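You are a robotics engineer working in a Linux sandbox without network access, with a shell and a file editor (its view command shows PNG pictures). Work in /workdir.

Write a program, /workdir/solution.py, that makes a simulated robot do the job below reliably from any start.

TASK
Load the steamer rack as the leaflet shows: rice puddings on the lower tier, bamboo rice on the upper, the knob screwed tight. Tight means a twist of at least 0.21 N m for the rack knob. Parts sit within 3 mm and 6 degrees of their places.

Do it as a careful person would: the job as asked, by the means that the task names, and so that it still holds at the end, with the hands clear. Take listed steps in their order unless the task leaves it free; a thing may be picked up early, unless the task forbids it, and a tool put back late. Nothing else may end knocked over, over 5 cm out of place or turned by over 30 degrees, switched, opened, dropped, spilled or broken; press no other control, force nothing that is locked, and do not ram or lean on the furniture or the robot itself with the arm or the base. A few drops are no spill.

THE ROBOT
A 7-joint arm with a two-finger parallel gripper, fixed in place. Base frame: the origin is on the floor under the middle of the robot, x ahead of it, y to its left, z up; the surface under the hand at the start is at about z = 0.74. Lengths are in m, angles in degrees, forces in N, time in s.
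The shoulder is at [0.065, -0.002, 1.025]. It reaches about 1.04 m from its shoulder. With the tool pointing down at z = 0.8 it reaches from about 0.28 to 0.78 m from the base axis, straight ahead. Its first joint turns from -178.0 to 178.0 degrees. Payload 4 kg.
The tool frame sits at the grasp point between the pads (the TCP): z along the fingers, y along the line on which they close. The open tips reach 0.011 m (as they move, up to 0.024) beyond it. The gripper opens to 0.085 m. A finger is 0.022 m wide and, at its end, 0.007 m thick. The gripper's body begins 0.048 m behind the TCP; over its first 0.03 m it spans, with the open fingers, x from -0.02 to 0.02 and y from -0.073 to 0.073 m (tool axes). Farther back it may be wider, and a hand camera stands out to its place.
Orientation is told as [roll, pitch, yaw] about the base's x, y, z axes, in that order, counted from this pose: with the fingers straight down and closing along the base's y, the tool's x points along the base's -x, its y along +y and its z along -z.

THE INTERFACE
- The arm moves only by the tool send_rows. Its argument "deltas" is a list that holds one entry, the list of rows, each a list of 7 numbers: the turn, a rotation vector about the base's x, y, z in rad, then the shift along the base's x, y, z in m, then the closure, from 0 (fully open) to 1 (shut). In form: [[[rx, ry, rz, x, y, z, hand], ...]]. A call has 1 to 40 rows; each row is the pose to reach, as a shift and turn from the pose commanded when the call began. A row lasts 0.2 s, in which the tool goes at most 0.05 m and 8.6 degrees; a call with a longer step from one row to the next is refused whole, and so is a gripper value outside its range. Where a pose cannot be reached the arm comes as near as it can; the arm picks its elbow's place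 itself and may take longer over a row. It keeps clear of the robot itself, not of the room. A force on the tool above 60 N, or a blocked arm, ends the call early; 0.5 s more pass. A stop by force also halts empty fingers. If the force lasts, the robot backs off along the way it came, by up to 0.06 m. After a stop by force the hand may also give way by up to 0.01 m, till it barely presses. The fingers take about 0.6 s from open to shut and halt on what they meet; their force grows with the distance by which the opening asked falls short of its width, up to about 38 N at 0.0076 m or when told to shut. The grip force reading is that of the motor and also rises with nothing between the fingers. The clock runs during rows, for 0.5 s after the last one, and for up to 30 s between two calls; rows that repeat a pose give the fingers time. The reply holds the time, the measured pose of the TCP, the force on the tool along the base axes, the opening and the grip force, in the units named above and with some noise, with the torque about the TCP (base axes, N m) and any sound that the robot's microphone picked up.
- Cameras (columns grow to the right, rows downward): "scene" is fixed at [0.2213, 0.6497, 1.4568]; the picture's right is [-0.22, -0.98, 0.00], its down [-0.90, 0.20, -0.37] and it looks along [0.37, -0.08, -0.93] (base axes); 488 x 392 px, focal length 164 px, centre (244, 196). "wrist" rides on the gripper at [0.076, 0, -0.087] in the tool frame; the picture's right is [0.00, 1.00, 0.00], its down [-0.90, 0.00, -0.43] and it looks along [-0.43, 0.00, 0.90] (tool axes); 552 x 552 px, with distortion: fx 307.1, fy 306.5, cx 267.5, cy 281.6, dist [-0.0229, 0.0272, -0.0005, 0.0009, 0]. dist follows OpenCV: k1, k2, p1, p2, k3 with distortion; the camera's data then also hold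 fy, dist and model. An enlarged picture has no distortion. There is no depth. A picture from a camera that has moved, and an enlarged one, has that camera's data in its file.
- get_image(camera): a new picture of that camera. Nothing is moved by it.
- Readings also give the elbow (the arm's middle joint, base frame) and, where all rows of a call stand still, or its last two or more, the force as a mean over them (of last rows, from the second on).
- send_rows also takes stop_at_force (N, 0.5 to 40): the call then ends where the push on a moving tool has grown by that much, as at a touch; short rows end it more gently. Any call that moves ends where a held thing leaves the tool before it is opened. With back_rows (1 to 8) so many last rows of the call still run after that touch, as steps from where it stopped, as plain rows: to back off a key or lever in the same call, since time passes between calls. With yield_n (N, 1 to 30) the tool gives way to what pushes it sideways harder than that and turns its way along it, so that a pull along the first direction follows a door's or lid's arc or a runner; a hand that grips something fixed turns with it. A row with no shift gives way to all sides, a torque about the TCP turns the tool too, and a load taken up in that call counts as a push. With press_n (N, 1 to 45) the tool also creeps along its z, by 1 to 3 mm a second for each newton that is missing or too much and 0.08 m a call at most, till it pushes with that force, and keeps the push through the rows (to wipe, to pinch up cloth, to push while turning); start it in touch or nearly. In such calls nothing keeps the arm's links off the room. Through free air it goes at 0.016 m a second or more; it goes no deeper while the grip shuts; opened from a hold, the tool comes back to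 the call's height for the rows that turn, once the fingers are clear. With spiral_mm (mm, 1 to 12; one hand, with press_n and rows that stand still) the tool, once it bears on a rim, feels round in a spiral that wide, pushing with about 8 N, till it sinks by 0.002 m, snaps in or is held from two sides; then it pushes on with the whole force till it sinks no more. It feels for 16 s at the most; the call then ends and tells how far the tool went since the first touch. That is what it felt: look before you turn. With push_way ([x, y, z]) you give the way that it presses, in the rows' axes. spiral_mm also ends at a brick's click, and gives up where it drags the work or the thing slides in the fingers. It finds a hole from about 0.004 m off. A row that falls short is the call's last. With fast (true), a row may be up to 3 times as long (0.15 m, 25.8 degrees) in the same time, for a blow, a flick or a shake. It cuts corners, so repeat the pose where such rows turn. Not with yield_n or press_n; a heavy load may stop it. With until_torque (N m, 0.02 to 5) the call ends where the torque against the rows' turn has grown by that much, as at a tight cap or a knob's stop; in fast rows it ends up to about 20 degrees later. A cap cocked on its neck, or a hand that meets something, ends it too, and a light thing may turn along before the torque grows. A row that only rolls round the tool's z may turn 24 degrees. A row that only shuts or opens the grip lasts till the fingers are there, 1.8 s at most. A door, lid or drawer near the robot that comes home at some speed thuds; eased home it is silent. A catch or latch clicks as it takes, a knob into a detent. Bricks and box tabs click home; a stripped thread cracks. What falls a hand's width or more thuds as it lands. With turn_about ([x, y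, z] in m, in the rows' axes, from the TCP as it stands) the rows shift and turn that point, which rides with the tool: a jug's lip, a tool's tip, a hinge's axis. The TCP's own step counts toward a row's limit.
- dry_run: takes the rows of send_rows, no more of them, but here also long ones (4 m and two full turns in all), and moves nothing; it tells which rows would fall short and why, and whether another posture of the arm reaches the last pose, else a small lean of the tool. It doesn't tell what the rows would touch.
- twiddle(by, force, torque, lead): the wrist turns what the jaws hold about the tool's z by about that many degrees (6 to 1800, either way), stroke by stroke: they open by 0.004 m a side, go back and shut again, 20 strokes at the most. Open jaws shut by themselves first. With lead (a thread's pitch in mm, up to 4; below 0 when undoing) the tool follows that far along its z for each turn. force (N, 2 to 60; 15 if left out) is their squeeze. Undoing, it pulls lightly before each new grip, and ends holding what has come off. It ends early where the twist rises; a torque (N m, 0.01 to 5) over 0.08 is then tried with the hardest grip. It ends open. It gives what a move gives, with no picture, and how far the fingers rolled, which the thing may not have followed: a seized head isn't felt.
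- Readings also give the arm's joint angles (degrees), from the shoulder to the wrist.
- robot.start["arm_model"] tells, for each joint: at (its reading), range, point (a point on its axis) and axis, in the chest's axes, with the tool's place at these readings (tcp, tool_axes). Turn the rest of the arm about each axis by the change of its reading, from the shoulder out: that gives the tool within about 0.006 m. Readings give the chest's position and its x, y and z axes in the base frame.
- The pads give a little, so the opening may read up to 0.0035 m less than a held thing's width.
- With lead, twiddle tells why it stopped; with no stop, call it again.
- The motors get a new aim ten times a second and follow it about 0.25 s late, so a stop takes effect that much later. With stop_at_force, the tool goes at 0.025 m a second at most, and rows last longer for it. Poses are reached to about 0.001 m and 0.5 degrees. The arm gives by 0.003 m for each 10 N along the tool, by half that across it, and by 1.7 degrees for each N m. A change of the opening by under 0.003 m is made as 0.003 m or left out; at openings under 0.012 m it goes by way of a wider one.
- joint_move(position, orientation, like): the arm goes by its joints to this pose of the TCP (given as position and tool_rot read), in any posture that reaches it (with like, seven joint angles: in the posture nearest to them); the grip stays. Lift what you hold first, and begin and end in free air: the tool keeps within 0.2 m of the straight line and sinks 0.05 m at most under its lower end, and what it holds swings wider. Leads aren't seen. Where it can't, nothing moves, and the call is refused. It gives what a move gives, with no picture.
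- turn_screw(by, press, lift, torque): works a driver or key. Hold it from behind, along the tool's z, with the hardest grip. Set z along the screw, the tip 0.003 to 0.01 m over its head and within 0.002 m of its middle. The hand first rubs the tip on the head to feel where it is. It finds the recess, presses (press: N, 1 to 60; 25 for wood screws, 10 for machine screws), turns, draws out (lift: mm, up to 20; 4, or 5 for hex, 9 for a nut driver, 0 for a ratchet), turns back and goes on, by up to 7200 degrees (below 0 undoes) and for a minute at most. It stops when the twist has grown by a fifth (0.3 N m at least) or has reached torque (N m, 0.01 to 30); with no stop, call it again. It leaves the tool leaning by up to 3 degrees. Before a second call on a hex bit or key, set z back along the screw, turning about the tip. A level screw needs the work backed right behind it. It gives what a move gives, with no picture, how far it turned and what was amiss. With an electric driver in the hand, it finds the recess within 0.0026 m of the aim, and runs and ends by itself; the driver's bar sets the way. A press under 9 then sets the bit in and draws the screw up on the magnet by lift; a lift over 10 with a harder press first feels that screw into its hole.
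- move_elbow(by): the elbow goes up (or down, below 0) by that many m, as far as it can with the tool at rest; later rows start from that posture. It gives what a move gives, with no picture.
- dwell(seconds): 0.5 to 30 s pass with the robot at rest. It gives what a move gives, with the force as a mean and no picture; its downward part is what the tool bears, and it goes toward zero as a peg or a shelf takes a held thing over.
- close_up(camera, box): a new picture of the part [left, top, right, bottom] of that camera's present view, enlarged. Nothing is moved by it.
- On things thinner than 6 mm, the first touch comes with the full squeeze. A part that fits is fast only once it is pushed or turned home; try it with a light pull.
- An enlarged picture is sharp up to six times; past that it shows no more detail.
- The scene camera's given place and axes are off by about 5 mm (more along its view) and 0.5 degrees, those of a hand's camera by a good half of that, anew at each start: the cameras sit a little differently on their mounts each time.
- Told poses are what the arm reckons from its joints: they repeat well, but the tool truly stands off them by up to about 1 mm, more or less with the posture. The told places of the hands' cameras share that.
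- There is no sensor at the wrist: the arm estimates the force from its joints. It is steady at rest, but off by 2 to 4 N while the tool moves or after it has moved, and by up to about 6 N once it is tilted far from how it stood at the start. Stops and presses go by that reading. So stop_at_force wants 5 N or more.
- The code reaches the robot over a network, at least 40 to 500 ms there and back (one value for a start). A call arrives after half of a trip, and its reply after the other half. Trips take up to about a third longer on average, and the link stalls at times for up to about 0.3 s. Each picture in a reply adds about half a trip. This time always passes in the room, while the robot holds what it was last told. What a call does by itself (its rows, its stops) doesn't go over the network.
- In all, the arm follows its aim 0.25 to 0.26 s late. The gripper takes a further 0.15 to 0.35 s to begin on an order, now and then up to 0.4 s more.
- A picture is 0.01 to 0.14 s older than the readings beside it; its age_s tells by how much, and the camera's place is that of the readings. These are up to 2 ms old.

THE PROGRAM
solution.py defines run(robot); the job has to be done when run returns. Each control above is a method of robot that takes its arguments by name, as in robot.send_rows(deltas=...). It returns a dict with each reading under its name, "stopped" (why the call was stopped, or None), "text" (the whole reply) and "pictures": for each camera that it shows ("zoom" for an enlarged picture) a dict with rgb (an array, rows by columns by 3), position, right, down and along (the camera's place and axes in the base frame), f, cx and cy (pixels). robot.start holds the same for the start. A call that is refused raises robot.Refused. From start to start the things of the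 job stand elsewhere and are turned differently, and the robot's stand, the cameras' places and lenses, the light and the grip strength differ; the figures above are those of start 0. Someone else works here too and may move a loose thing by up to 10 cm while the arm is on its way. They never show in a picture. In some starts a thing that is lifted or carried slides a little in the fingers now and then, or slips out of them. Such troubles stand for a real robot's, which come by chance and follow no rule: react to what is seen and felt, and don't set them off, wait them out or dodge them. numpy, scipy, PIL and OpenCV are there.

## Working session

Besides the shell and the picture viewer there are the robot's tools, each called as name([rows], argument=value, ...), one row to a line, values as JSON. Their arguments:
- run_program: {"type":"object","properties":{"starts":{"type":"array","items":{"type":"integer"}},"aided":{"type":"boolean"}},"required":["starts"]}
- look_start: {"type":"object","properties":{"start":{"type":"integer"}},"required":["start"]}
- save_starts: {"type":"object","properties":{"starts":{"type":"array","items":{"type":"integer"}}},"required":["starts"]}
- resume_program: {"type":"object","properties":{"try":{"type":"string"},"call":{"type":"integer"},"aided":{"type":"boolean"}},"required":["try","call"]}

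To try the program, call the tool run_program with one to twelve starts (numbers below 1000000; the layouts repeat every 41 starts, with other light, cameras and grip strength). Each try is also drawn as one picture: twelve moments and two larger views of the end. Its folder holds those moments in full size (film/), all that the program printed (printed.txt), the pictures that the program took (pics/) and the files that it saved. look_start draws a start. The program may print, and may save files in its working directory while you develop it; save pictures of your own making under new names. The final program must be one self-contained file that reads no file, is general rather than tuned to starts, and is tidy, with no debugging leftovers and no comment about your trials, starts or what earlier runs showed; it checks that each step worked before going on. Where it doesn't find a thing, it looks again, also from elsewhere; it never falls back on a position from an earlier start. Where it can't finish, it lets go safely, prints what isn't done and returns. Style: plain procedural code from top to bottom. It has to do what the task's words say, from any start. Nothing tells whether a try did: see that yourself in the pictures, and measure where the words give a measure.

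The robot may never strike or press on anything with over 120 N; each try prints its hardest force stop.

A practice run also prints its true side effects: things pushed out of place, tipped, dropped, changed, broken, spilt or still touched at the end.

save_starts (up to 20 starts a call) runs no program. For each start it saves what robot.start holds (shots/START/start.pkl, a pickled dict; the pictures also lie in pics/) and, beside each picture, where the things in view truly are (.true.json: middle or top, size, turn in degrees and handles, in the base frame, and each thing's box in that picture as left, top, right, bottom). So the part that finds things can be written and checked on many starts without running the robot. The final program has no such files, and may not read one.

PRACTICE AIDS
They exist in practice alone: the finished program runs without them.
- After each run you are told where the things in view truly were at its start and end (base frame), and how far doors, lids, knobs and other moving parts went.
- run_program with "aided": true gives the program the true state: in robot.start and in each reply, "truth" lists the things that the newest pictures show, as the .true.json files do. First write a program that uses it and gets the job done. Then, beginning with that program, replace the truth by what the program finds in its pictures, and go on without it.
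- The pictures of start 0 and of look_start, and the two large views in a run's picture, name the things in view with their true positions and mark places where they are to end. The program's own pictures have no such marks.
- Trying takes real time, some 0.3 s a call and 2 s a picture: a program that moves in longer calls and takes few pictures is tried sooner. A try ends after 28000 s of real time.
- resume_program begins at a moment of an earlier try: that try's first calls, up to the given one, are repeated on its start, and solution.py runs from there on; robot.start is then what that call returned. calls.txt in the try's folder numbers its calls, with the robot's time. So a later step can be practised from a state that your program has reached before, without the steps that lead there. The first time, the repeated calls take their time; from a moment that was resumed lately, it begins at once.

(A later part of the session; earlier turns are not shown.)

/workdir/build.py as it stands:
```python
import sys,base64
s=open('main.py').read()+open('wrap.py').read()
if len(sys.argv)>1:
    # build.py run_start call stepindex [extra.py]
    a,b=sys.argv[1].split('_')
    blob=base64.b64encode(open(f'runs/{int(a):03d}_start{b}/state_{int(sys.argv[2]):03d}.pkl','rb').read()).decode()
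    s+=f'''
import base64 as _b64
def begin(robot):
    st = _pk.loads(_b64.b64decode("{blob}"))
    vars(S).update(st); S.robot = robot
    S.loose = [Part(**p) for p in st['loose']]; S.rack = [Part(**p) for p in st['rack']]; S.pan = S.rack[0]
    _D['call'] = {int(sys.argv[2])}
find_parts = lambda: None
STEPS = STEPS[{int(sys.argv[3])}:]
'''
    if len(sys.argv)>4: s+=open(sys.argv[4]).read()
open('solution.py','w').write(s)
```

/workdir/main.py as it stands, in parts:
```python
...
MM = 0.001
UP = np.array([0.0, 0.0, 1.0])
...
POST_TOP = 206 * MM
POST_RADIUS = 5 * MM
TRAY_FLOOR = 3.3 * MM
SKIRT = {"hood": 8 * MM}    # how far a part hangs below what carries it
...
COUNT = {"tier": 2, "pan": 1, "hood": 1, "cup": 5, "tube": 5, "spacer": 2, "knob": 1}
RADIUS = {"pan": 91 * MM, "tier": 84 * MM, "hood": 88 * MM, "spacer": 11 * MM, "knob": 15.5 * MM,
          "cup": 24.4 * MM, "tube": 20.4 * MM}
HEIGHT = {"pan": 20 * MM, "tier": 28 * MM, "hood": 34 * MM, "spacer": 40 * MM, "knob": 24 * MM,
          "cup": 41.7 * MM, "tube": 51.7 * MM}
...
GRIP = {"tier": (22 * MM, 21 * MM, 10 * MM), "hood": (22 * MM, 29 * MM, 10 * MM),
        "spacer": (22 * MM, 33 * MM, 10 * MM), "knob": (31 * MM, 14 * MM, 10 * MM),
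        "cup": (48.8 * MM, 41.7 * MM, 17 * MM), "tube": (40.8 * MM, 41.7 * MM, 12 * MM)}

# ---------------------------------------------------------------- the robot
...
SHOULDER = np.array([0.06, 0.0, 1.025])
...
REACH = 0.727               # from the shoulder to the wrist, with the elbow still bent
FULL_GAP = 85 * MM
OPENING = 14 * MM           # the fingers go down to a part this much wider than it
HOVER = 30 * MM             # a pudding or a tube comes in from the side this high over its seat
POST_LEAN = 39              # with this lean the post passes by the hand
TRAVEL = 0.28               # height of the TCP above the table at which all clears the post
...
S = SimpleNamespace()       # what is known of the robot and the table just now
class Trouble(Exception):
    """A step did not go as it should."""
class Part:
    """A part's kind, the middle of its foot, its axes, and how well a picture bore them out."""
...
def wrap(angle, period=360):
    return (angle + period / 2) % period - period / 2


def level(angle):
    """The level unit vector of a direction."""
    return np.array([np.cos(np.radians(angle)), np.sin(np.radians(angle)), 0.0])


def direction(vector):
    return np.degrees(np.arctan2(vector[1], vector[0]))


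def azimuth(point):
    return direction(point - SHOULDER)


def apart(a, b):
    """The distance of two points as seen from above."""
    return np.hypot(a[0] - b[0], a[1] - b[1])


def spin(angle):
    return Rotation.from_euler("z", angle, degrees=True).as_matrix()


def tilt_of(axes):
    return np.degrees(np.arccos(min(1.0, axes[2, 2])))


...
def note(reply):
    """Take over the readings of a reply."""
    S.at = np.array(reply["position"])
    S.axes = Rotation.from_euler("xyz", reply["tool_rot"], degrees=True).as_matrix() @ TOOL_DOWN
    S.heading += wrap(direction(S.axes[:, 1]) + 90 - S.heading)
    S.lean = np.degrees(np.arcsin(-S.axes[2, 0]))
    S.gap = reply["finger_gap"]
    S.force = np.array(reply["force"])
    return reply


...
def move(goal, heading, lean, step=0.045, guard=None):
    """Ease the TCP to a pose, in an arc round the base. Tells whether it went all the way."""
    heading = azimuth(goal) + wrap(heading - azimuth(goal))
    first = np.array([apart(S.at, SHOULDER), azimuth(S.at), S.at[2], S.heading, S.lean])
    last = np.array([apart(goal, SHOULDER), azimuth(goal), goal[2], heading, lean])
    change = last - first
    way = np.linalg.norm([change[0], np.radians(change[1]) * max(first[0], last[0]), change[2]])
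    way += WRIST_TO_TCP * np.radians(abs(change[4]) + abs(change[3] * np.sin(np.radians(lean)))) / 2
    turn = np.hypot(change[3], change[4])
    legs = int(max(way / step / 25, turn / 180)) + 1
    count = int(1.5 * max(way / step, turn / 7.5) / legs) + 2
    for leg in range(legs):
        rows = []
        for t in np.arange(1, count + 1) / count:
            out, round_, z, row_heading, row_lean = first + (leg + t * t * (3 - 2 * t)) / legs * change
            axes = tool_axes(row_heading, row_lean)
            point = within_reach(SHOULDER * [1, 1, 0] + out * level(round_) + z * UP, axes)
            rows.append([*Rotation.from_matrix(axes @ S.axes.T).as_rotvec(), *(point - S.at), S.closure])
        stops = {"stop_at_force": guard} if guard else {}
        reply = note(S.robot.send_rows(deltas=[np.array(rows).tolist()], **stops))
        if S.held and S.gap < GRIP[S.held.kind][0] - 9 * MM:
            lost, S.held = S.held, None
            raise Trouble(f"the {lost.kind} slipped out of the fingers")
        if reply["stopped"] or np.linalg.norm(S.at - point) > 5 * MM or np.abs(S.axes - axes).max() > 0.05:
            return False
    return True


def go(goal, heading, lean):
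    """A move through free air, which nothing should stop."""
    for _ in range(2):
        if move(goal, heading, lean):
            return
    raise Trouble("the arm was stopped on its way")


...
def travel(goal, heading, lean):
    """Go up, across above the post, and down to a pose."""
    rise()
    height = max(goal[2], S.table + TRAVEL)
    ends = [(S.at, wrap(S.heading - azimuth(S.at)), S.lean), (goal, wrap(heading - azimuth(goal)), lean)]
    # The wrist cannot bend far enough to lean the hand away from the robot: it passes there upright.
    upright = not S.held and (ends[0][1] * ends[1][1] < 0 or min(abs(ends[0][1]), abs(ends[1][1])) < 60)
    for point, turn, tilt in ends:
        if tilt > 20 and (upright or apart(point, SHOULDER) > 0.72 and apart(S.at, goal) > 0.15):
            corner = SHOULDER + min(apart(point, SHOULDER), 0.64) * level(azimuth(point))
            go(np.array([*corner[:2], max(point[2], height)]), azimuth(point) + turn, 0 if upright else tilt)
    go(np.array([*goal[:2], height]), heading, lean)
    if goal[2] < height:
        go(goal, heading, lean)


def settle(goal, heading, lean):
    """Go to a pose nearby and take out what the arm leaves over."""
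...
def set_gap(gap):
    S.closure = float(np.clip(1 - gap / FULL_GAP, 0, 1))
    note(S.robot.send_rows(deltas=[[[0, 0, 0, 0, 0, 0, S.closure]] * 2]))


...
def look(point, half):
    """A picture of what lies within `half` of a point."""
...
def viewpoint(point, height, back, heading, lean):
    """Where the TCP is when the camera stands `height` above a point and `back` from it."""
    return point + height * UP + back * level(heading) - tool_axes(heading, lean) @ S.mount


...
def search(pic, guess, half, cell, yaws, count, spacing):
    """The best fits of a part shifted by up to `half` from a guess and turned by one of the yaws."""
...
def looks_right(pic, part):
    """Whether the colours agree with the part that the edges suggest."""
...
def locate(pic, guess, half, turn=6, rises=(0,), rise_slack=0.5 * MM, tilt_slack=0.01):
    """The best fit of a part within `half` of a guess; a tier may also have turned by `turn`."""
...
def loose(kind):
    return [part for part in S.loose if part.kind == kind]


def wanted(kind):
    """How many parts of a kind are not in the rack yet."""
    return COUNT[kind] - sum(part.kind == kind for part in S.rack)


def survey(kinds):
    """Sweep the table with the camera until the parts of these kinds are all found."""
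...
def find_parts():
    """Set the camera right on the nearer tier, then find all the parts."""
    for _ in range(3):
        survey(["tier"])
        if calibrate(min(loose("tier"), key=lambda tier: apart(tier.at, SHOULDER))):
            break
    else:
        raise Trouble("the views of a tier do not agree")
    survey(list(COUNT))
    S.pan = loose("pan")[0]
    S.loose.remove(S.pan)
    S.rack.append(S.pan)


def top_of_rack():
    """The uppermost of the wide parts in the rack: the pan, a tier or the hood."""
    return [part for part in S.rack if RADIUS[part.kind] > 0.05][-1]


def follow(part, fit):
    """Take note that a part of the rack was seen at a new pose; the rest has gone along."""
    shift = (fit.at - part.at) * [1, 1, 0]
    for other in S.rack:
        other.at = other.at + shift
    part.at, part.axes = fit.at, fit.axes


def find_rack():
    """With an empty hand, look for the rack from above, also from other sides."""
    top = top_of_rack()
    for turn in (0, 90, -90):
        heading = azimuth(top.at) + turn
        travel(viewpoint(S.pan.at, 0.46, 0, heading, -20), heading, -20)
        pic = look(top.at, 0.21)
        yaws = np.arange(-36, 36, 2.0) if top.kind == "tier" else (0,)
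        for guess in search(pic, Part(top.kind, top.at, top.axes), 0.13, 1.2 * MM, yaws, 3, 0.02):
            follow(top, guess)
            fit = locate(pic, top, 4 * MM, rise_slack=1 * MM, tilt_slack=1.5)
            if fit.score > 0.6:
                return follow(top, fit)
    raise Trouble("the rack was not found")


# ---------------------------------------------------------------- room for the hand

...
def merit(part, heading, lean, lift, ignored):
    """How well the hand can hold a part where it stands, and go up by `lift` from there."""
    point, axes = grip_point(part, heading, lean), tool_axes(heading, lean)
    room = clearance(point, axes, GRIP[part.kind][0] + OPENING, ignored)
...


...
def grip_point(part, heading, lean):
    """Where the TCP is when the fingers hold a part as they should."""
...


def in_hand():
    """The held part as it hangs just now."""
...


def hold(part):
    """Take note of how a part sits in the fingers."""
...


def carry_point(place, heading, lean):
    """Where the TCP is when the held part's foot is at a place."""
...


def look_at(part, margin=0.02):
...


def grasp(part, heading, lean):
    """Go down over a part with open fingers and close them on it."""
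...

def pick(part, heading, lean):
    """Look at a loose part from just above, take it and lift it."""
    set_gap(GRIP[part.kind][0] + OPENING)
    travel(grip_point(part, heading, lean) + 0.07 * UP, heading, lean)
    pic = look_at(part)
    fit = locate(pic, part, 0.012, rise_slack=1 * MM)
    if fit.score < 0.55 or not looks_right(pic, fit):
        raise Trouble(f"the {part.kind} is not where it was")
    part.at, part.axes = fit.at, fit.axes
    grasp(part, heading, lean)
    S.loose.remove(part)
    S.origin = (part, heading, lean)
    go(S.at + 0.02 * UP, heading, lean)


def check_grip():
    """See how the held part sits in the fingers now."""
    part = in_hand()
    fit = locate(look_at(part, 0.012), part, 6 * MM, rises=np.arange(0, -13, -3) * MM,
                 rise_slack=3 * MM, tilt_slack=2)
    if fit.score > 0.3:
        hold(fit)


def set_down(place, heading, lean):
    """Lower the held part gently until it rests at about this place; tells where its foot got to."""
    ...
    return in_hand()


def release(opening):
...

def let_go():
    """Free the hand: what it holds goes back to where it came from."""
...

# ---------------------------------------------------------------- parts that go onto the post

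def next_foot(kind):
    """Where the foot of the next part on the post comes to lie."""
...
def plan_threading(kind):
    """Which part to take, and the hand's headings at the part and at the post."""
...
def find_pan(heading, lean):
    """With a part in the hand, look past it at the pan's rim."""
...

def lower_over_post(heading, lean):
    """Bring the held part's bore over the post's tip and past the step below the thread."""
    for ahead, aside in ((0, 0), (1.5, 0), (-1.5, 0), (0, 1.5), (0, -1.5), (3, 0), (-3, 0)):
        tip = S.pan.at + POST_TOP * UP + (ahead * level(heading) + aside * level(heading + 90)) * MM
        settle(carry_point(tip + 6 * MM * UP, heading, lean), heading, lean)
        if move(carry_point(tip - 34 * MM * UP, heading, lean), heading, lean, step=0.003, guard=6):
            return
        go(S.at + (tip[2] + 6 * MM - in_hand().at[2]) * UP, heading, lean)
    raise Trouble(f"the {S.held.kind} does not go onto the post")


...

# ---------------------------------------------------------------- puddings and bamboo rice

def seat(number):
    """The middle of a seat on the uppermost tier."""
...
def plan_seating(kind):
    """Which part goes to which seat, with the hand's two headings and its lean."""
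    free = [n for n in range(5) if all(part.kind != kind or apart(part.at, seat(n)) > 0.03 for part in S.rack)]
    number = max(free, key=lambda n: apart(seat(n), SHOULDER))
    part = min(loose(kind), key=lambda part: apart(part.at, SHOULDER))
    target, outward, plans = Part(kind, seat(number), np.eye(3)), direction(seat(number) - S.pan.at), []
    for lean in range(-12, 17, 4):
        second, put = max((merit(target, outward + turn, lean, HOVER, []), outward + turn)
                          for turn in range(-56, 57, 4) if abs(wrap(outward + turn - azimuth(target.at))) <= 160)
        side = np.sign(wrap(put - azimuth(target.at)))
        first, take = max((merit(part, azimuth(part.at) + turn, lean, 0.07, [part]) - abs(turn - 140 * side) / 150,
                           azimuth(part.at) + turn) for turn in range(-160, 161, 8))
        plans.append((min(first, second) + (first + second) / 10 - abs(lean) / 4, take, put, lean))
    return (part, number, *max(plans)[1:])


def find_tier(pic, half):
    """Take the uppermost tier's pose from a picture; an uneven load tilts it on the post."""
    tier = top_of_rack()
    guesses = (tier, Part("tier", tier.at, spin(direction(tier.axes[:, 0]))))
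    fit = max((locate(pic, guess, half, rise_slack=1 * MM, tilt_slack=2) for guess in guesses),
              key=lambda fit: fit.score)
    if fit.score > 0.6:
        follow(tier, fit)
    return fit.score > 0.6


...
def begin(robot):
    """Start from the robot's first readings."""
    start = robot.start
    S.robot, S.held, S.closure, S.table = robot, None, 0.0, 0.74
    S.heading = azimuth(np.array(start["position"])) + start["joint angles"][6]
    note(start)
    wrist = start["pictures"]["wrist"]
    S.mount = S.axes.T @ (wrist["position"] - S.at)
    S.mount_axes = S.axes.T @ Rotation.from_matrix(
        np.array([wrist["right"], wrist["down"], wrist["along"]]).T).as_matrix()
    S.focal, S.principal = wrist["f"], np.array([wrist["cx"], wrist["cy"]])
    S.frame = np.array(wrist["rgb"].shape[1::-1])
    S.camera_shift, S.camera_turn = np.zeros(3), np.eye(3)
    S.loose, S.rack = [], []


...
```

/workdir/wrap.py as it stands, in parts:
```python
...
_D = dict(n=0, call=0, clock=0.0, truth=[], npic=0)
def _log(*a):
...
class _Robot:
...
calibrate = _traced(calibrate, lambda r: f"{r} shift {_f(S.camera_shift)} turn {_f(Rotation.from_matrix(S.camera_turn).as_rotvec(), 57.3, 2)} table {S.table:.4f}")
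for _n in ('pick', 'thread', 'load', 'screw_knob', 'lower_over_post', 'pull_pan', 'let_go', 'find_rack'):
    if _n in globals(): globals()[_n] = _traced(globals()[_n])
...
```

```bash
cd /workdir && cp main.py main_v1.py && python - <<'E'
s=open('main.py').read()
def rep(a,b,n=1):
    global s
    assert s.count(a)==n,(s.count(a),a)
    s=s.replace(a,b)
def between(a,b,new):
    global s
    i=s.index(a); j=s.index(b,i) if b else len(s)
    s=s[:i]+new+s[j:]
rep('''POST_RADIUS = 5 * MM
''','')
rep('''"cup": (48.8 * MM, 41.7 * MM, 17 * MM), "tube": (40.8 * MM, 41.7 * MM, 12 * MM)}
''','''"cup": (48.8 * MM, 41.7 * MM, 17 * MM), "tube": (40.8 * MM, 41.7 * MM, 12 * MM),
        "pan": (10 * MM, 60 * MM, 10 * MM)}
TWIST = 0.35                # N m; the knob is tight from 0.21 on
''')
rep('''FULL_GAP = 85 * MM
''','''FAR = 0.665                 # farther out than this, the upright hand does not get above the post
FULL_GAP = 85 * MM
''')
rep('''    S.heading += wrap(direction(S.axes[:, 1]) + 90 - S.heading)
''','''    roughly = azimuth(S.at) + reply["joint angles"][6]
    S.heading = roughly + wrap(direction(S.axes[:, 1]) + 90 - roughly)
''')
rep('''    heading = azimuth(goal) + wrap(heading - azimuth(goal))
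    first =''','''    first =''')
rep('''[(S.at, wrap(S.heading - azimuth(S.at)), S.lean), (goal, wrap(heading - azimuth(goal)), lean)]''',
    '''[(S.at, S.heading - azimuth(S.at), S.lean), (goal, heading - azimuth(goal), lean)]''')
rep('''    S.heading = azimuth(np.array(start["position"])) + start["joint angles"][6]
''','')
between('def find_rack():','# ---------------------------------------------------------------- room','''def fit_top(pic, half):
    """Take the pose of the rack's top from a picture, if it shows; an uneven load tilts a tier."""
    top = top_of_rack()
    guesses = (top, Part(top.kind, top.at, spin(direction(top.axes[:, 0]))))
    fit = max((locate(pic, guess, half, rise_slack=1 * MM, tilt_slack=2) for guess in guesses),
              key=lambda fit: fit.score)
    if fit.score > 0.6:
        follow(top, fit)
    return fit.score > 0.6


def find_rack():
    """With an empty hand, look for the rack from above, also from other sides."""
    top = top_of_rack()
    known = Part(top.kind, top.at, top.axes)
    for turn in (0, 90, -90):
        heading = azimuth(known.at) + turn
        travel(viewpoint(S.pan.at, 0.46, 0, heading, -20), heading, -20)
        pic = look(known.at, 0.21)
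        yaws = np.arange(-36, 36, 2.0) if top.kind == "tier" else (0,)
        for guess in [known] + search(pic, known, 0.13, 1.2 * MM, yaws, 3, 0.02):
            follow(top, guess)
            if fit_top(pic, 4 * MM):
                return
        follow(top, known)
    raise Trouble("the rack was not found")


''')
between('def pick(part, heading, lean):','def check_grip','''def approach(part, heading, lean):
    """Bring the open fingers above a part and see just where it stands."""
    set_gap(GRIP[part.kind][0] + OPENING)
    travel(grip_point(part, heading, lean) + 0.07 * UP, heading, lean)
    pic = look_at(part)
    fit = locate(pic, part, 0.012, rise_slack=1 * MM)
    if fit.score < 0.55 or not looks_right(pic, fit):
        raise Trouble(f"the {part.kind} is not where it was")
    part.at, part.axes = fit.at, fit.axes


def pick(part, heading, lean):
    """Take a loose part and lift it."""
    approach(part, heading, lean)
    grasp(part, heading, lean)
    S.loose.remove(part)
    S.origin = (part, heading, lean)
    go(S.at + 0.02 * UP, heading, lean)


''')
rep('''    if fit.score > 0.3:
        hold(fit)''','''    if fit.score > 0.45:
        hold(fit)''')
rep('''# ---------------------------------------------------------------- parts that go onto the post
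''','''def carry_over_rack(heading, lean):
    """Bring the held part above the post, and see where the rack is and how the part hangs."""
    travel(np.array([*S.pan.at[:2], S.table + TRAVEL]), heading, lean)
    if not fit_top(look_at(top_of_rack()), 0.02):
        raise Trouble("the rack is not where it was")
    check_grip()


def seen_near(expected):
    """A part that was just put down, as a picture shows it."""
    return locate(look_at(expected), expected, 10 * MM, rises=(0, 5 * MM, -5 * MM), rise_slack=3 * MM,
                  tilt_slack=5 if expected.kind in ("cup", "tube") else 2)


def in_place(fit, place):
    return (fit.score > 0.55 and apart(fit.at, place) < 3.5 * MM and -5 * MM < fit.at[2] - place[2] < 3 * MM
            and tilt_of(fit.axes) < 6)


def draw_near(kind):
    """If the pan stands too far out for the arm, slide it a little toward the robot by its post."""
    pull = min(apart(S.pan.at, SHOULDER) - FAR, 0.04 - apart(S.pan.at, S.pan_stood))
    if pull < 6 * MM:
        return
    places = [S.pan.at - pull * level(azimuth(S.pan.at) + turn) for turn in (0, 12, -12, 24, -24)]
    place = max(places, key=lambda at: min(
        [0.01] + [apart(at, part.at) - RADIUS[kind] - RADIUS[part.kind] for part in S.loose]))
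    heading = max((azimuth(S.pan.at) + turn for turn in (135, -135, 150, -150, 120, -120)),
                  key=lambda heading: merit(S.pan, heading, POST_LEAN, 0.2, [S.pan]))
    approach(S.pan, heading, POST_LEAN)
    grasp(S.pan, heading, POST_LEAN)
    arrived = move(S.at + (place - S.pan.at) * [1, 1, 0], heading, POST_LEAN, step=0.004, guard=15)
    follow(S.pan, in_hand())
    release(OPENING)
    if not arrived:
        raise Trouble("the pan does not slide")


# ---------------------------------------------------------------- parts that go onto the post
''')
between('def lower_over_post','# ---------------------------------------------------------------- puddings','''def lower_over_post(axis, depth, heading, lean):
    """Bring the held part's bore over the post's tip, and down by more than `depth`."""
    tip = np.array([*axis[:2], S.table + POST_TOP])
    for ahead, aside in ((0, 0), (1.5, 0), (-1.5, 0), (0, 1.5), (0, -1.5), (3, 0), (-3, 0)):
        aim = tip + (ahead * level(heading) + aside * level(heading + 90)) * MM
        settle(carry_point(aim + 6 * MM * UP, heading, lean), heading, lean)
        move(carry_point(aim - (depth + 6 * MM) * UP, heading, lean), heading, lean, step=depth / 9, guard=5.5)
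        if in_hand().at[2] < tip[2] - depth:
            return
        go(S.at + (tip[2] + 0.02 - in_hand().at[2]) * UP, heading, lean)
        check_grip()
    raise Trouble(f"the {S.held.kind} does not go onto the post")


def thread(kind):
    """Put a tier, a spacer or the hood onto the post and lower it all the way."""
    part, take, heading = plan_threading(kind)
    pick(part, take, POST_LEAN)
    find_pan(heading, POST_LEAN)
    check_grip()
    lower_over_post(S.pan.at, 28 * MM, heading, POST_LEAN)
    foot = next_foot(kind)
    expected = Part(kind, foot, spin(direction(set_down(foot, heading, POST_LEAN).axes[:, 0])))
    release(OPENING)
    for _ in range(3):
        go(np.array([*S.at[:2], min(S.at[2] + 0.07, S.table + TRAVEL)]), heading, POST_LEAN)
        fit = seen_near(expected)
        if in_place(fit, foot):
            return S.rack.append(fit)
    raise Trouble(f"the {kind} is not seen in its place")


''')
rep('''        second, put = max((merit(target, outward + turn, lean, HOVER, []), outward + turn)
                          for turn in range(-56, 57, 4) if abs(wrap(outward + turn - azimuth(target.at))) <= 160)
        side = np.sign(wrap(put - azimuth(target.at)))
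''','''        turns = wrap(outward + np.arange(-56, 57, 4) - azimuth(target.at))
        second, put = max((merit(target, put, lean, HOVER, []), put)
                          for put in azimuth(target.at) + turns[abs(turns) <= 160])
        side = np.sign(put - azimuth(target.at))
''')
between('def find_tier(pic, half):',None,'''def lower_into_seat(number, heading, lean):
    """From just above a seat, set the held part into it; tells how it is then seen to stand."""
    kind = S.held.kind
    settle(carry_point(seat(number) + HOVER * UP, heading, lean), heading, lean)
    fit_top(look_at(top_of_rack(), 0), 4 * MM)
    check_grip()
    settle(carry_point(seat(number) + 12 * MM * UP, heading, lean), heading, lean)
    move(carry_point(seat(number), heading, lean), heading, lean, step=0.002, guard=6)
    release(9 * MM)
    go(S.at + HOVER * UP, heading, lean)
    return seen_near(Part(kind, seat(number), np.eye(3)))


def load(kind):
    """Set a pudding or a tube into a free seat, and set it anew if it rides on the seat's ring."""
    part, number, take, heading, lean = plan_seating(kind)
    pick(part, take, lean)
    carry_over_rack(heading, lean)
    aside = 0.055 * level(heading)
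    travel(carry_point(seat(number) + HOVER * UP + aside, heading, lean), heading, lean)
    try:
        for attempt in range(4):
            if attempt:
                grasp(part, heading, lean)
                go(S.at + HOVER * UP, heading, lean)
            part = lower_into_seat(number, heading, lean)
            if in_place(part, seat(number)):
                return S.rack.append(part)
        raise Trouble(f"the {kind} does not sit in its seat")
    finally:
        go(S.at + aside, heading, lean)


# ---------------------------------------------------------------- the knob

def tighten():
    """Turn the knob until its twist has stopped the wrist twice in a row."""
    S.held, stops = None, 0
    for _ in range(12):
        reply = note(S.robot.twiddle(by=90 if stops else 1800, force=15, torque=TWIST, lead=1))
        S.closure = 1 - S.gap / FULL_GAP
        if reply["stopped"] and "twist" not in reply["stopped"]:
            raise Trouble(reply["stopped"])
        stops = stops + 1 if reply["stopped"] else 0
        if stops == 2:
            return
    raise Trouble("the knob does not get tight")


def screw_on(kind):
    """Set the knob onto the thread, turn it tight, and see that it has come down onto the hood."""
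    knob, hood = loose(kind)[0], top_of_rack()
    turn = max(range(-160, 161, 8), key=lambda turn: merit(knob, azimuth(knob.at) + turn, 0, 0.07, [knob])
               - abs(abs(turn) - 100) / 100)
    pick(knob, azimuth(knob.at) + turn, 0)
    heading = azimuth(S.pan.at) + 100
    carry_over_rack(heading, 0)
    hub = hood.at + HEIGHT["hood"] * hood.axes[:, 2]
    lower_over_post(hub, 7 * MM, heading, 0)
    tighten()
    foot = np.array([*hub[:2], next_foot(kind)[2]])
    for turn in (100, 10, -80):
        travel(foot + 0.1 * UP, azimuth(foot) + turn, 0)
        fit = seen_near(Part(kind, foot, np.eye(3)))
        if in_place(fit, foot):
            return S.rack.append(fit)
    raise Trouble("the knob is not seen in its place")


# ---------------------------------------------------------------- the job

def begin(robot):
    """Start from the robot's first readings."""
    start = robot.start
    S.robot, S.held, S.closure, S.table = robot, None, 0.0, 0.74
    note(start)
    wrist = start["pictures"]["wrist"]
    S.mount = S.axes.T @ (wrist["position"] - S.at)
    S.mount_axes = S.axes.T @ Rotation.from_matrix(
        np.array([wrist["right"], wrist["down"], wrist["along"]]).T).as_matrix()
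    S.focal, S.principal = wrist["f"], np.array([wrist["cx"], wrist["cy"]])
    S.frame = np.array(wrist["rgb"].shape[1::-1])
    S.camera_shift, S.camera_turn = np.zeros(3), np.eye(3)
    S.loose, S.rack = [], []


def insist(step, kind):
    """Do a step; after a trouble, free the hand, find the things anew and try again."""
    for attempt in range(5):
        try:
            if attempt:
                let_go()
                find_rack()
                survey([kind] if attempt == 1 and wanted(kind) else [other for other in COUNT if wanted(other)])
            return step(kind)
        except Trouble as trouble:
            print(f"{kind}: {trouble}")
    raise Trouble(f"gave up on the {kind}")


def withdraw():
    """Put back what the hand still holds and take the hand away from the rack."""
    try:
        let_go()
        travel(SHOULDER + 0.33 * level(azimuth(S.at)) + 0.08 * UP, azimuth(S.at), 0)
    except (Trouble, S.robot.Refused) as trouble:
        print(f"The hand could not be withdrawn: {trouble}")


STEPS = ([(draw_near, "pan"), (thread, "tier")] + 5 * [(load, "cup")] + [(thread, "spacer"), (thread, "tier")]
         + 5 * [(load, "tube")] + [(thread, "spacer"), (thread, "hood"), (screw_on, "knob")])


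def run(robot):
    begin(robot)
    try:
        find_parts()
        for step, kind in STEPS:
            insist(step, kind)
        print("The rack is loaded and its knob is tight.")
    except (Trouble, robot.Refused) as trouble:
        missing = ", ".join(f"{wanted(kind)} x {kind}" for kind in COUNT if kind != "pan" and wanted(kind))
        print(f"Not done ({trouble}). Not in their places: {missing}.")
    withdraw()
''')
rep('''    S.rack.append(S.pan)
''','''    S.rack.append(S.pan)
    S.pan_stood = S.pan.at
''')
open('main.py','w').write(s)
w=open('wrap.py').read()
w=w.replace("'screw_knob'","'screw_on'").replace("'pull_pan'","'draw_near', 'grasp_'").replace("'lower_over_post', ","")
open('wrap.py','w').write(w)
E
cat > x_knob.py <<'E'
_t0 = tighten
def _yaws():
    S.robot.get_image(camera='scene'); _log('   YAWS', [(t['name'], t['yaw']) for t in _D['truth'] if 'knob' in t['name'] or 'pan' in t['name'] or 'hood' in t['name']])
_tw = _Robot.__getattr__
def tighten():
    _t0()
    _yaws()
    set_gap(0)
    for k in range(10):
        r = note(S.robot.send_rows(deltas=[[[0, 0, -np.radians(3), 0, 0, 0, 1]] * 4]))
        _yaws()
    set_gap(0.047)
    for k in range(4):
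        r = note(S.robot.send_rows(deltas=[[[0, 0, -np.radians(3), 0, 0, 0, S.closure]] * 4]))
E
python build.py 13_6 418 16 x_knob.py; python -c "import solution"; rm -f log.txt
```

```text
(no output)
```

resume_program(try="runs/013_start6", call=418, aided=true)

```text
start 6: the program ran to its end; ended at 1047 s after 57 calls; force stops 0; side effects: none; picture: runs/016_start6/film.png
truly, at the start (base frame, m): steamer pan middle [0.403, 0.437, 0.843], turned -46.0 degrees; steamer tier middle [0.191, 0.476, 0.754], turned -44.0 degrees; rice pudding cup middle [0.403, 0.2, 0.765], turned -46.0 degrees; rice pudding cup middle [0.517, 0.082, 0.765], turned -46.0 degrees; rice pudding cup middle [0.516, 0.195, 0.765], turned -46.0 degrees; rice pudding cup middle [0.572, 0.249, 0.765], turned -46.0 degrees; rice pudding cup middle [0.571, 0.362, 0.765], turned -46.0 degrees; brass spacer middle [0.144, 0.354, 0.76], turned 1.0 degrees; steamer tier middle [0.31, 0.702, 0.754], turned -119.0 degrees; bamboo rice tube middle [0.46, 0.141, 0.77], turned -46.0 degrees; bamboo rice tube middle [0.459, 0.254, 0.77], turned -46.0 degrees; bamboo rice tube middle [0.573, 0.136, 0.77], turned -46.0 degrees; bamboo rice tube middle [0.515, 0.308, 0.77], turned -46.0 degrees; bamboo rice tube middle [0.629, 0.19, 0.77], turned -46.0 degrees; brass spacer middle [0.296, 0.322, 0.76], turned 36.0 degrees; drip hood middle [0.033, 0.61, 0.757], turned -36.0 degrees
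truly, at the end (base frame, m): steamer pan middle [0.403, 0.436, 0.843], turned -47.0 degrees; steamer tier middle [0.404, 0.435, 0.782], turned -39.0 degrees; rice pudding cup middle [0.406, 0.492, 0.792], turned -85.0 degrees; rice pudding cup middle [0.367, 0.391, 0.792], turned -34.0 degrees; steamer tier middle [0.403, 0.436, 0.85], turned -111.0 degrees; drip hood middle [0.404, 0.436, 0.913], turned -77.0 degrees; rack knob middle [0.403, 0.436, 0.942], turned -71.0 degrees
The rack is loaded and its knob is tight.
calls 475 clock 1046.7
```

```bash
cd /workdir && sed -n '12,200p' runs/016_start6/log.txt | cut -c1-215; cat runs/016_start6/printed.txt
```

```text
[428  790.4] send_rows n=2 d=(0.0 0.0 0.0) h=1.00  -> (242.1 334.7 26.9) err (-0.3 0.1 0.1) F (0.3 0.6 -0.5) T (0.10 0.37 0.16) gap 31.7/38 j (70 37 13 119 -19 26 -77) 
[429  791.4] send_rows n=2 d=(-0.0 0.0 20.0) h=1.00  -> (242.0 334.3 47.2) err (-0.1 -0.4 0.3) F (-0.1 -1.0 -2.4) T (0.28 0.12 -0.09) gap 31.7/38 j (73 34 16 119 -18 29 -79) 
[430  793.8] send_rows n=9 d=(0.0 0.0 233.0) h=1.00  -> (242.6 334.7 280.0) err (0.6 0.4 -0.2) F (-0.4 -0.5 -1.7) T (0.07 0.14 -0.02) gap 31.7/38 j (79 12 22 99 -5 70 -91) 
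[431  798.5] send_rows n=20 d=(75.0 55.6 0.1) h=1.00  -> (317.3 391.0 279.8) err (-0.3 0.7 -0.3) F (-2.2 -0.1 -1.6) T (0.06 -0.26 0.02) gap 31.7/38 j (61 23 8 82 -3 75 5) 
[432  803.1] send_rows n=20 d=(85.7 44.1 0.4) h=1.00  -> (403.1 434.2 280.4) err (0.1 -0.9 0.2) F (0.4 0.1 -2.2) T (0.09 0.07 0.08) gap 31.7/38 j (46 36 -12 62 7 83 96) 
[433  803.1]   FIT#2 fit_top hood s=0.85 at (402.8 434.6 156.6) off (0.0 -0.3 0.2) up (-0.0 0.1) yaw -40.8 TRUE d=(-1.2 -1.4) z156 tilt0 yaw-76.0
[433  803.1]   FIT#3 fit_top hood s=0.85 at (402.8 434.6 156.6) off (0.0 -0.3 0.2) up (-0.0 0.1) yaw -40.8 TRUE d=(-1.2 -1.4) z156 tilt0 yaw-76.0
[434  803.1]   FIT#4 check_grip knob s=0.88 at (402.8 432.2 253.8) off (0.1 -2.0 0.1) up (-0.9 1.2) yaw -174.2 TRUE d=(-0.2 -1.8) z254 tilt0 yaw-32.0
[435  805.6] send_rows n=3 d=(-0.1 2.4 -41.6) h=1.00  -> (402.5 437.0 238.0) err (-0.5 0.4 -0.8) F (-2.4 0.5 -1.4) T (-0.05 -0.40 0.07) gap 31.7/38 j (46 37 -12 67 7 77 95) 
[436  806.6] send_rows n=2 d=(0.5 -0.4 0.8) h=1.00  -> (402.6 436.8 239.6) err (-0.4 0.2 0.8) F (-2.4 0.5 -1.8) T (-0.04 -0.38 0.08) gap 31.7/38 j (46 37 -12 68 7 76 95) 
[437  807.6] send_rows n=2 d=(0.4 -0.2 -0.8) h=1.00  -> (403.8 436.4 238.6) err (0.8 -0.2 -0.2) F (-1.8 0.4 -1.9) T (-0.07 -0.25 0.03) gap 31.7/38 j (45 37 -12 67 7 77 95) 
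[438  812.3] send_rows n=21 d=(-0.4 0.1 -9.4) h=1.00 {'stop_at_force': 5.5} -> (403.3 436.3 229.1) err (-0.1 -0.2 -0.1) F (-1.7 0.7 -0.8) T (-0.02 -0.25 0.13) gap 31.7/38 j (46 37 -10 69 7 74 95) 
[439  815.8] send_rows n=21 d=(-0.3 0.3 -9.3) h=1.00 {'stop_at_force': 5.5} -> (403.0 436.5 222.8) err (0.0 -0.1 3.0) F (-0.3 1.1 -2.1) T (-0.25 -0.15 0.28) gap 31.7/38 j (46 38 -11 69 7 74 96) stopped in row 15: th
[439  815.8]    TEXT stopped in row 15: the force on the tool changed by as much as was asked; the commanded pose now lies on the row's line, as far along as the tool got
[440  881.5] twiddle  {'by': 1800, 'force': 15, 'torque': 0.35, 'lead': 1} -> (403.2 436.6 221.3) err  F (-0.3 0.0 -1.6) T (-0.12 0.17 0.10) gap 47.7/0 j (70 39 34 71 -22 76 -175) 
[440  881.5]    TEXT fingers rolled: 1010.0 | strokes: 6
[441  941.9] twiddle  {'by': 1800, 'force': 15, 'torque': 0.35, 'lead': 1} -> (402.2 437.2 220.0) err  F (-1.1 0.5 0.1) T (-0.09 0.16 0.04) gap 47.7/0 j (70 40 34 70 -21 76 -175) 
[441  941.9]    TEXT fingers rolled: 720.0 | strokes: 5
[442  994.9] twiddle  {'by': 1800, 'force': 15, 'torque': 0.35, 'lead': 1} -> (403.0 436.8 220.6) err  F (-2.0 -0.2 -1.4) T (0.18 -0.08 -0.01) gap 47.7/0 j (50 38 -4 68 3 74 -40) the twist at the wrist rose to the t
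[442  994.9]    TEXT fingers rolled: 425.0 | strokes: 5 | stopped: the twist at the wrist rose to the torque asked for
[443 1007.6] twiddle  {'by': 90, 'force': 15, 'torque': 0.35, 'lead': 1} -> (402.9 436.7 220.7) err  F (-0.5 0.2 -1.0) T (0.05 -0.03 -0.05) gap 47.4/0 j (50 38 -3 69 2 74 -42) the twist at the wrist rose to the torq
[443 1007.6]    TEXT fingers rolled: 1.0 | strokes: 2 | stopped: the twist at the wrist rose to the torque asked for
[444 1007.6]    YAWS [('steamer pan', -47.0), ('drip hood', -77.0), ('rack knob', -63.0)]
[445 1009.1] send_rows n=2 d=(0.0 0.0 0.0) h=1.00  -> (402.9 436.7 220.8) err (0.0 0.0 0.1) F (-0.7 0.2 -0.6) T (0.07 -0.02 -0.06) gap 30.7/38 j (50 38 -3 69 2 74 -42) 
[446 1010.5] send_rows n=4 d=(0.0 0.0 0.0) h=1.00  -> (402.7 436.7 220.7) err (-0.2 0.0 -0.1) F (-1.1 -0.7 -0.9) T (0.21 0.07 0.47) gap 31.4/38 j (50 38 -3 69 2 74 -43) 
[447 1010.5]    YAWS [('steamer pan', -47.0), ('drip hood', -77.0), ('rack knob', -64.0)]
[448 1012.0] send_rows n=4 d=(0.0 0.0 0.0) h=1.00  -> (402.7 436.7 220.7) err (0.0 0.0 0.0) F (-0.9 0.7 -0.6) T (-0.27 -0.12 0.54) gap 31.4/38 j (51 38 -2 69 2 74 -46) 
[449 1012.0]    YAWS [('steamer pan', -47.0), ('drip hood', -77.0), ('rack knob', -66.0)]
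[450 1013.5] send_rows n=4 d=(0.0 0.0 0.0) h=1.00  -> (402.6 436.7 220.7) err (-0.1 0.0 0.0) F (-0.8 -0.8 0.3) T (0.14 -0.05 0.55) gap 31.4/38 j (51 37 -1 69 1 74 -49) 
[451 1013.5]    YAWS [('steamer pan', -47.0), ('drip hood', -77.0), ('rack knob', -68.0)]
[452 1015.0] send_rows n=4 d=(0.0 0.0 0.0) h=1.00  -> (402.5 436.7 220.7) err (-0.1 0.0 0.0) F (0.9 0.7 -0.8) T (0.04 -0.04 0.62) gap 31.4/38 j (52 38 -1 69 1 74 -51) 
[453 1015.0]    YAWS [('steamer pan', -47.0), ('drip hood', -77.0), ('rack knob', -70.0)]
[454 1016.5] send_rows n=4 d=(0.0 0.0 0.0) h=1.00  -> (402.6 436.7 220.7) err (0.1 0.0 0.0) F (1.6 -0.1 -1.2) T (-0.18 0.29 0.50) gap 31.7/38 j (52 37 0 69 0 74 -54) 
[455 1016.5]    YAWS [('steamer pan', -47.0), ('drip hood', -77.0), ('rack knob', -70.0)]
[456 1018.0] send_rows n=4 d=(0.0 0.0 0.0) h=1.00  -> (402.3 436.8 220.8) err (-0.3 0.1 0.1) F (0.8 0.4 -1.9) T (0.20 0.17 0.48) gap 31.7/38 j (52 38 1 69 -0 74 -57) 
[457 1018.0]    YAWS [('steamer pan', -47.0), ('drip hood', -77.0), ('rack knob', -71.0)]
[458 1019.5] send_rows n=4 d=(0.0 0.0 0.0) h=1.00  -> (402.3 436.9 220.7) err (0.0 0.1 -0.1) F (0.4 0.0 -0.5) T (0.07 0.31 0.31) gap 32.0/38 j (53 38 1 69 -1 74 -59) 
[459 1019.5]    YAWS [('steamer pan', -47.0), ('drip hood', -77.0), ('rack knob', -71.0)]
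[460 1021.0] send_rows n=4 d=(0.0 0.0 0.0) h=1.00  -> (402.4 436.9 220.8) err (0.1 0.0 0.1) F (1.1 0.1 -2.2) T (0.15 0.30 0.49) gap 32.0/37 j (53 38 2 68 -1 75 -62) 
[461 1021.0]    YAWS [('steamer pan', -47.0), ('drip hood', -77.0), ('rack knob', -71.0)]
[462 1022.5] send_rows n=4 d=(0.0 0.0 0.0) h=1.00  -> (402.5 436.9 220.8) err (0.1 0.0 0.0) F (-0.1 -1.6 -0.8) T (0.21 -0.01 0.54) gap 32.0/37 j (53 38 3 69 -2 74 -65) 
[463 1022.5]    YAWS [('steamer pan', -47.0), ('drip hood', -77.0), ('rack knob', -71.0)]
[464 1024.0] send_rows n=4 d=(0.0 0.0 0.0) h=1.00  -> (402.6 436.9 220.7) err (0.1 0.0 -0.1) F (0.2 -0.6 -2.1) T (0.04 -0.03 0.26) gap 31.7/37 j (54 38 4 69 -2 74 -68) 
[465 1024.0]    YAWS [('steamer pan', -47.0), ('drip hood', -77.0), ('rack knob', -71.0)]
[466 1025.5] send_rows n=2 d=(0.0 0.0 0.0) h=0.45  -> (402.7 437.0 221.1) err (0.1 0.1 0.4) F (-0.1 -1.0 -1.7) T (0.25 -0.08 -0.01) gap 47.7/0 j (54 38 4 68 -2 75 -68) 
[467 1026.9] send_rows n=4 d=(0.0 0.0 0.0) h=0.45  -> (403.0 436.8 221.3) err (0.3 -0.2 0.2) F (0.7 -0.2 -2.1) T (-0.10 0.13 -0.08) gap 47.7/0 j (54 38 4 68 -3 75 -71) 
[468 1028.3] send_rows n=4 d=(0.0 0.0 0.0) h=0.45  -> (403.2 436.7 221.3) err (0.2 -0.1 0.0) F (0.3 -0.2 -2.5) T (0.05 0.20 0.08) gap 47.7/0 j (54 38 5 68 -3 75 -73) 
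[469 1029.6] send_rows n=4 d=(0.0 0.0 0.0) h=0.45  -> (403.2 436.7 221.3) err (0.0 0.0 0.0) F (-0.5 -0.4 -2.2) T (0.20 0.05 0.10) gap 47.7/0 j (55 38 6 68 -4 75 -76) 
[470 1031.0] send_rows n=4 d=(0.0 0.0 0.0) h=0.45  -> (403.3 436.6 221.3) err (0.1 -0.1 0.0) F (-0.7 -0.9 -1.8) T (-0.13 0.02 0.19) gap 47.7/0 j (55 38 6 68 -4 75 -79) 
[471 1032.2] send_rows n=3 d=(0.0 0.0 58.9) h=0.45  -> (402.9 436.2 279.8) err (-0.4 -0.4 -0.4) F (-0.7 -0.1 -1.4) T (-0.11 -0.03 -0.07) gap 47.7/0 j (55 35 7 62 -4 83 -79) 
[472 1036.8] send_rows n=20 d=(-0.1 -0.8 5.2) h=0.45  -> (402.9 436.1 284.6) err (0.1 0.7 -0.4) F (-1.1 0.9 -1.4) T (0.00 -0.04 -0.01) gap 47.7/0 j (45 36 -14 60 8 84 4) 
[473 1041.4] send_rows n=20 d=(-0.1 -1.4 5.6) h=0.45  -> (402.3 434.0 290.5) err (-0.5 -0.7 0.3) F (-1.0 1.1 -0.7) T (-0.10 0.00 0.01) gap 47.7/0 j (36 39 -34 59 21 87 87) 
[474 1041.4]   FIT#5 seen_near knob s=0.83 at (402.4 435.4 191.0) off (-0.4 0.8 0.8) up (-1.4 0.3) yaw 0.0 TRUE d=(-0.6 -0.6) z190 tilt0 yaw-71.0
[474 1041.4] >> let_go
[475 1046.7] send_rows n=21 d=(-137.9 -174.9 74.5) h=0.45  -> (264.3 259.3 365.6) err (-0.1 0.2 0.6) F (1.6 2.0 -2.8) T (-0.24 0.48 0.07) gap 47.7/0 j (33 3 -20 93 1 84 -1) 
The rack is loaded and its knob is tight.
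calls 475 clock 1046.7
```

```bash
cd /workdir && for d in runs/0*; do [ -f $d/log.txt ] && echo $d $(grep -o "gap [0-9.]*/[0-9]*" $d/log.txt | cut -d/ -f2 | sort -n | tail -1); done; grep -h "twiddle" runs/013_start0/log.txt runs/013_start5/log.txt | cut -c1-260; grep -h "rolled" runs/013_start*/log.txt; sed -i 's/^TWIST = 0.35 /TWIST = 0.32 /; s/    for _ in range(12):/    for _ in range(8):/' main.py; python build.py
```

```text
runs/011_start5 33
runs/012_start5 33
runs/013_start0 39
runs/013_start5 34
runs/013_start6 39
runs/014_start6 38
runs/016_start6 38
[458  969.3] twiddle  {'by': 1800, 'force': 15, 'torque': 0.3, 'lead': 1} -> (420.2 372.3 231.4) err  F (1.4 1.4 0.2) T (-0.27 0.09 0.16) gap 0.0/30 j (43 32 -5 77 3 72 -16) the grip shut on nothing
[460  972.1] twiddle  {'by': 1800, 'force': 15, 'torque': 0.3, 'lead': 1} -> (420.2 372.3 231.4) err  F (1.2 1.2 0.2) T (-0.25 0.07 0.16) gap 0.0/31 j (43 32 -5 77 3 72 -16) the jaws are shut, and hold nothing
[462  974.9] twiddle  {'by': 1800, 'force': 15, 'torque': 0.3, 'lead': 1} -> (420.2 372.3 231.4) err  F (1.3 1.3 0.3) T (-0.26 0.07 0.17) gap 0.0/30 j (43 32 -5 77 3 72 -16) the jaws are shut, and hold nothing
[464  977.8] twiddle  {'by': 1800, 'force': 15, 'torque': 0.3, 'lead': 1} -> (420.2 372.3 231.4) err  F (1.5 1.4 0.3) T (-0.28 0.10 0.16) gap 0.0/31 j (43 32 -5 77 3 72 -16) the jaws are shut, and hold nothing
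[538 1058.5] twiddle  {'by': 1800, 'force': 15, 'torque': 0.3, 'lead': 1} -> (594.6 127.8 232.0) err  F (-0.7 -1.0 -0.5) T (0.15 0.08 0.13) gap 47.3/0 j (30 38 32 71 -20 76 -136) 
[540 1119.5] twiddle  {'by': 1800, 'force': 15, 'torque': 0.3, 'lead': 1} -> (594.6 127.8 230.8) err  F (0.0 0.2 -0.2) T (-0.09 -0.11 -0.02) gap 47.3/0 j (35 40 41 71 -25 78 -172) 
[542 1188.1] twiddle  {'by': 1800, 'force': 15, 'torque': 0.3, 'lead': 1} -> (594.7 128.1 229.3) err  F (-0.9 -0.3 -1.7) T (-0.03 -0.30 0.19) gap 47.3/0 j (23 37 19 70 -11 76 -90) the twist at the wrist rose to the torque asked for
[544 1200.5] twiddle  {'by': 1800, 'force': 15, 'torque': 0.3, 'lead': 1} -> (594.7 128.4 229.5) err  F (-0.1 -1.2 0.0) T (0.18 0.06 0.22) gap 47.3/0 j (24 37 20 70 -12 76 -95) the twist at the wrist rose to the torque asked for
[458  969.3]    TEXT heard: thud | fingers rolled: 50.0 | strokes: 1 | stopped: the grip shut on nothing
[460  972.1]    TEXT fingers rolled: 0.0 | strokes: 0 | stopped: the jaws are shut, and hold nothing
[462  974.9]    TEXT fingers rolled: 0.0 | strokes: 0 | stopped: the jaws are shut, and hold nothing
[464  977.8]    TEXT fingers rolled: 0.0 | strokes: 0 | stopped: the jaws are shut, and hold nothing
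[538 1058.5]    TEXT fingers rolled: 1030.0 | strokes: 6
[540 1119.5]    TEXT fingers rolled: 760.0 | strokes: 5
[542 1188.1]    TEXT fingers rolled: 656.0 | strokes: 6 | stopped: the twist at the wrist rose to the torque asked for
[544 1200.5]    TEXT fingers rolled: 2.0 | strokes: 2 | stopped: the twist at the wrist rose to the torque asked for
[436  860.4]    TEXT fingers rolled: 1000.0 | strokes: 6
[438  920.4]    TEXT fingers rolled: 720.0 | strokes: 5
[440  988.1]    TEXT fingers rolled: 682.0 | strokes: 6 | stopped: the twist at the wrist rose to the torque asked for
[442 1000.6]    TEXT fingers rolled: 0.0 | strokes: 2 | stopped: the twist at the wrist rose to the torque asked for
```

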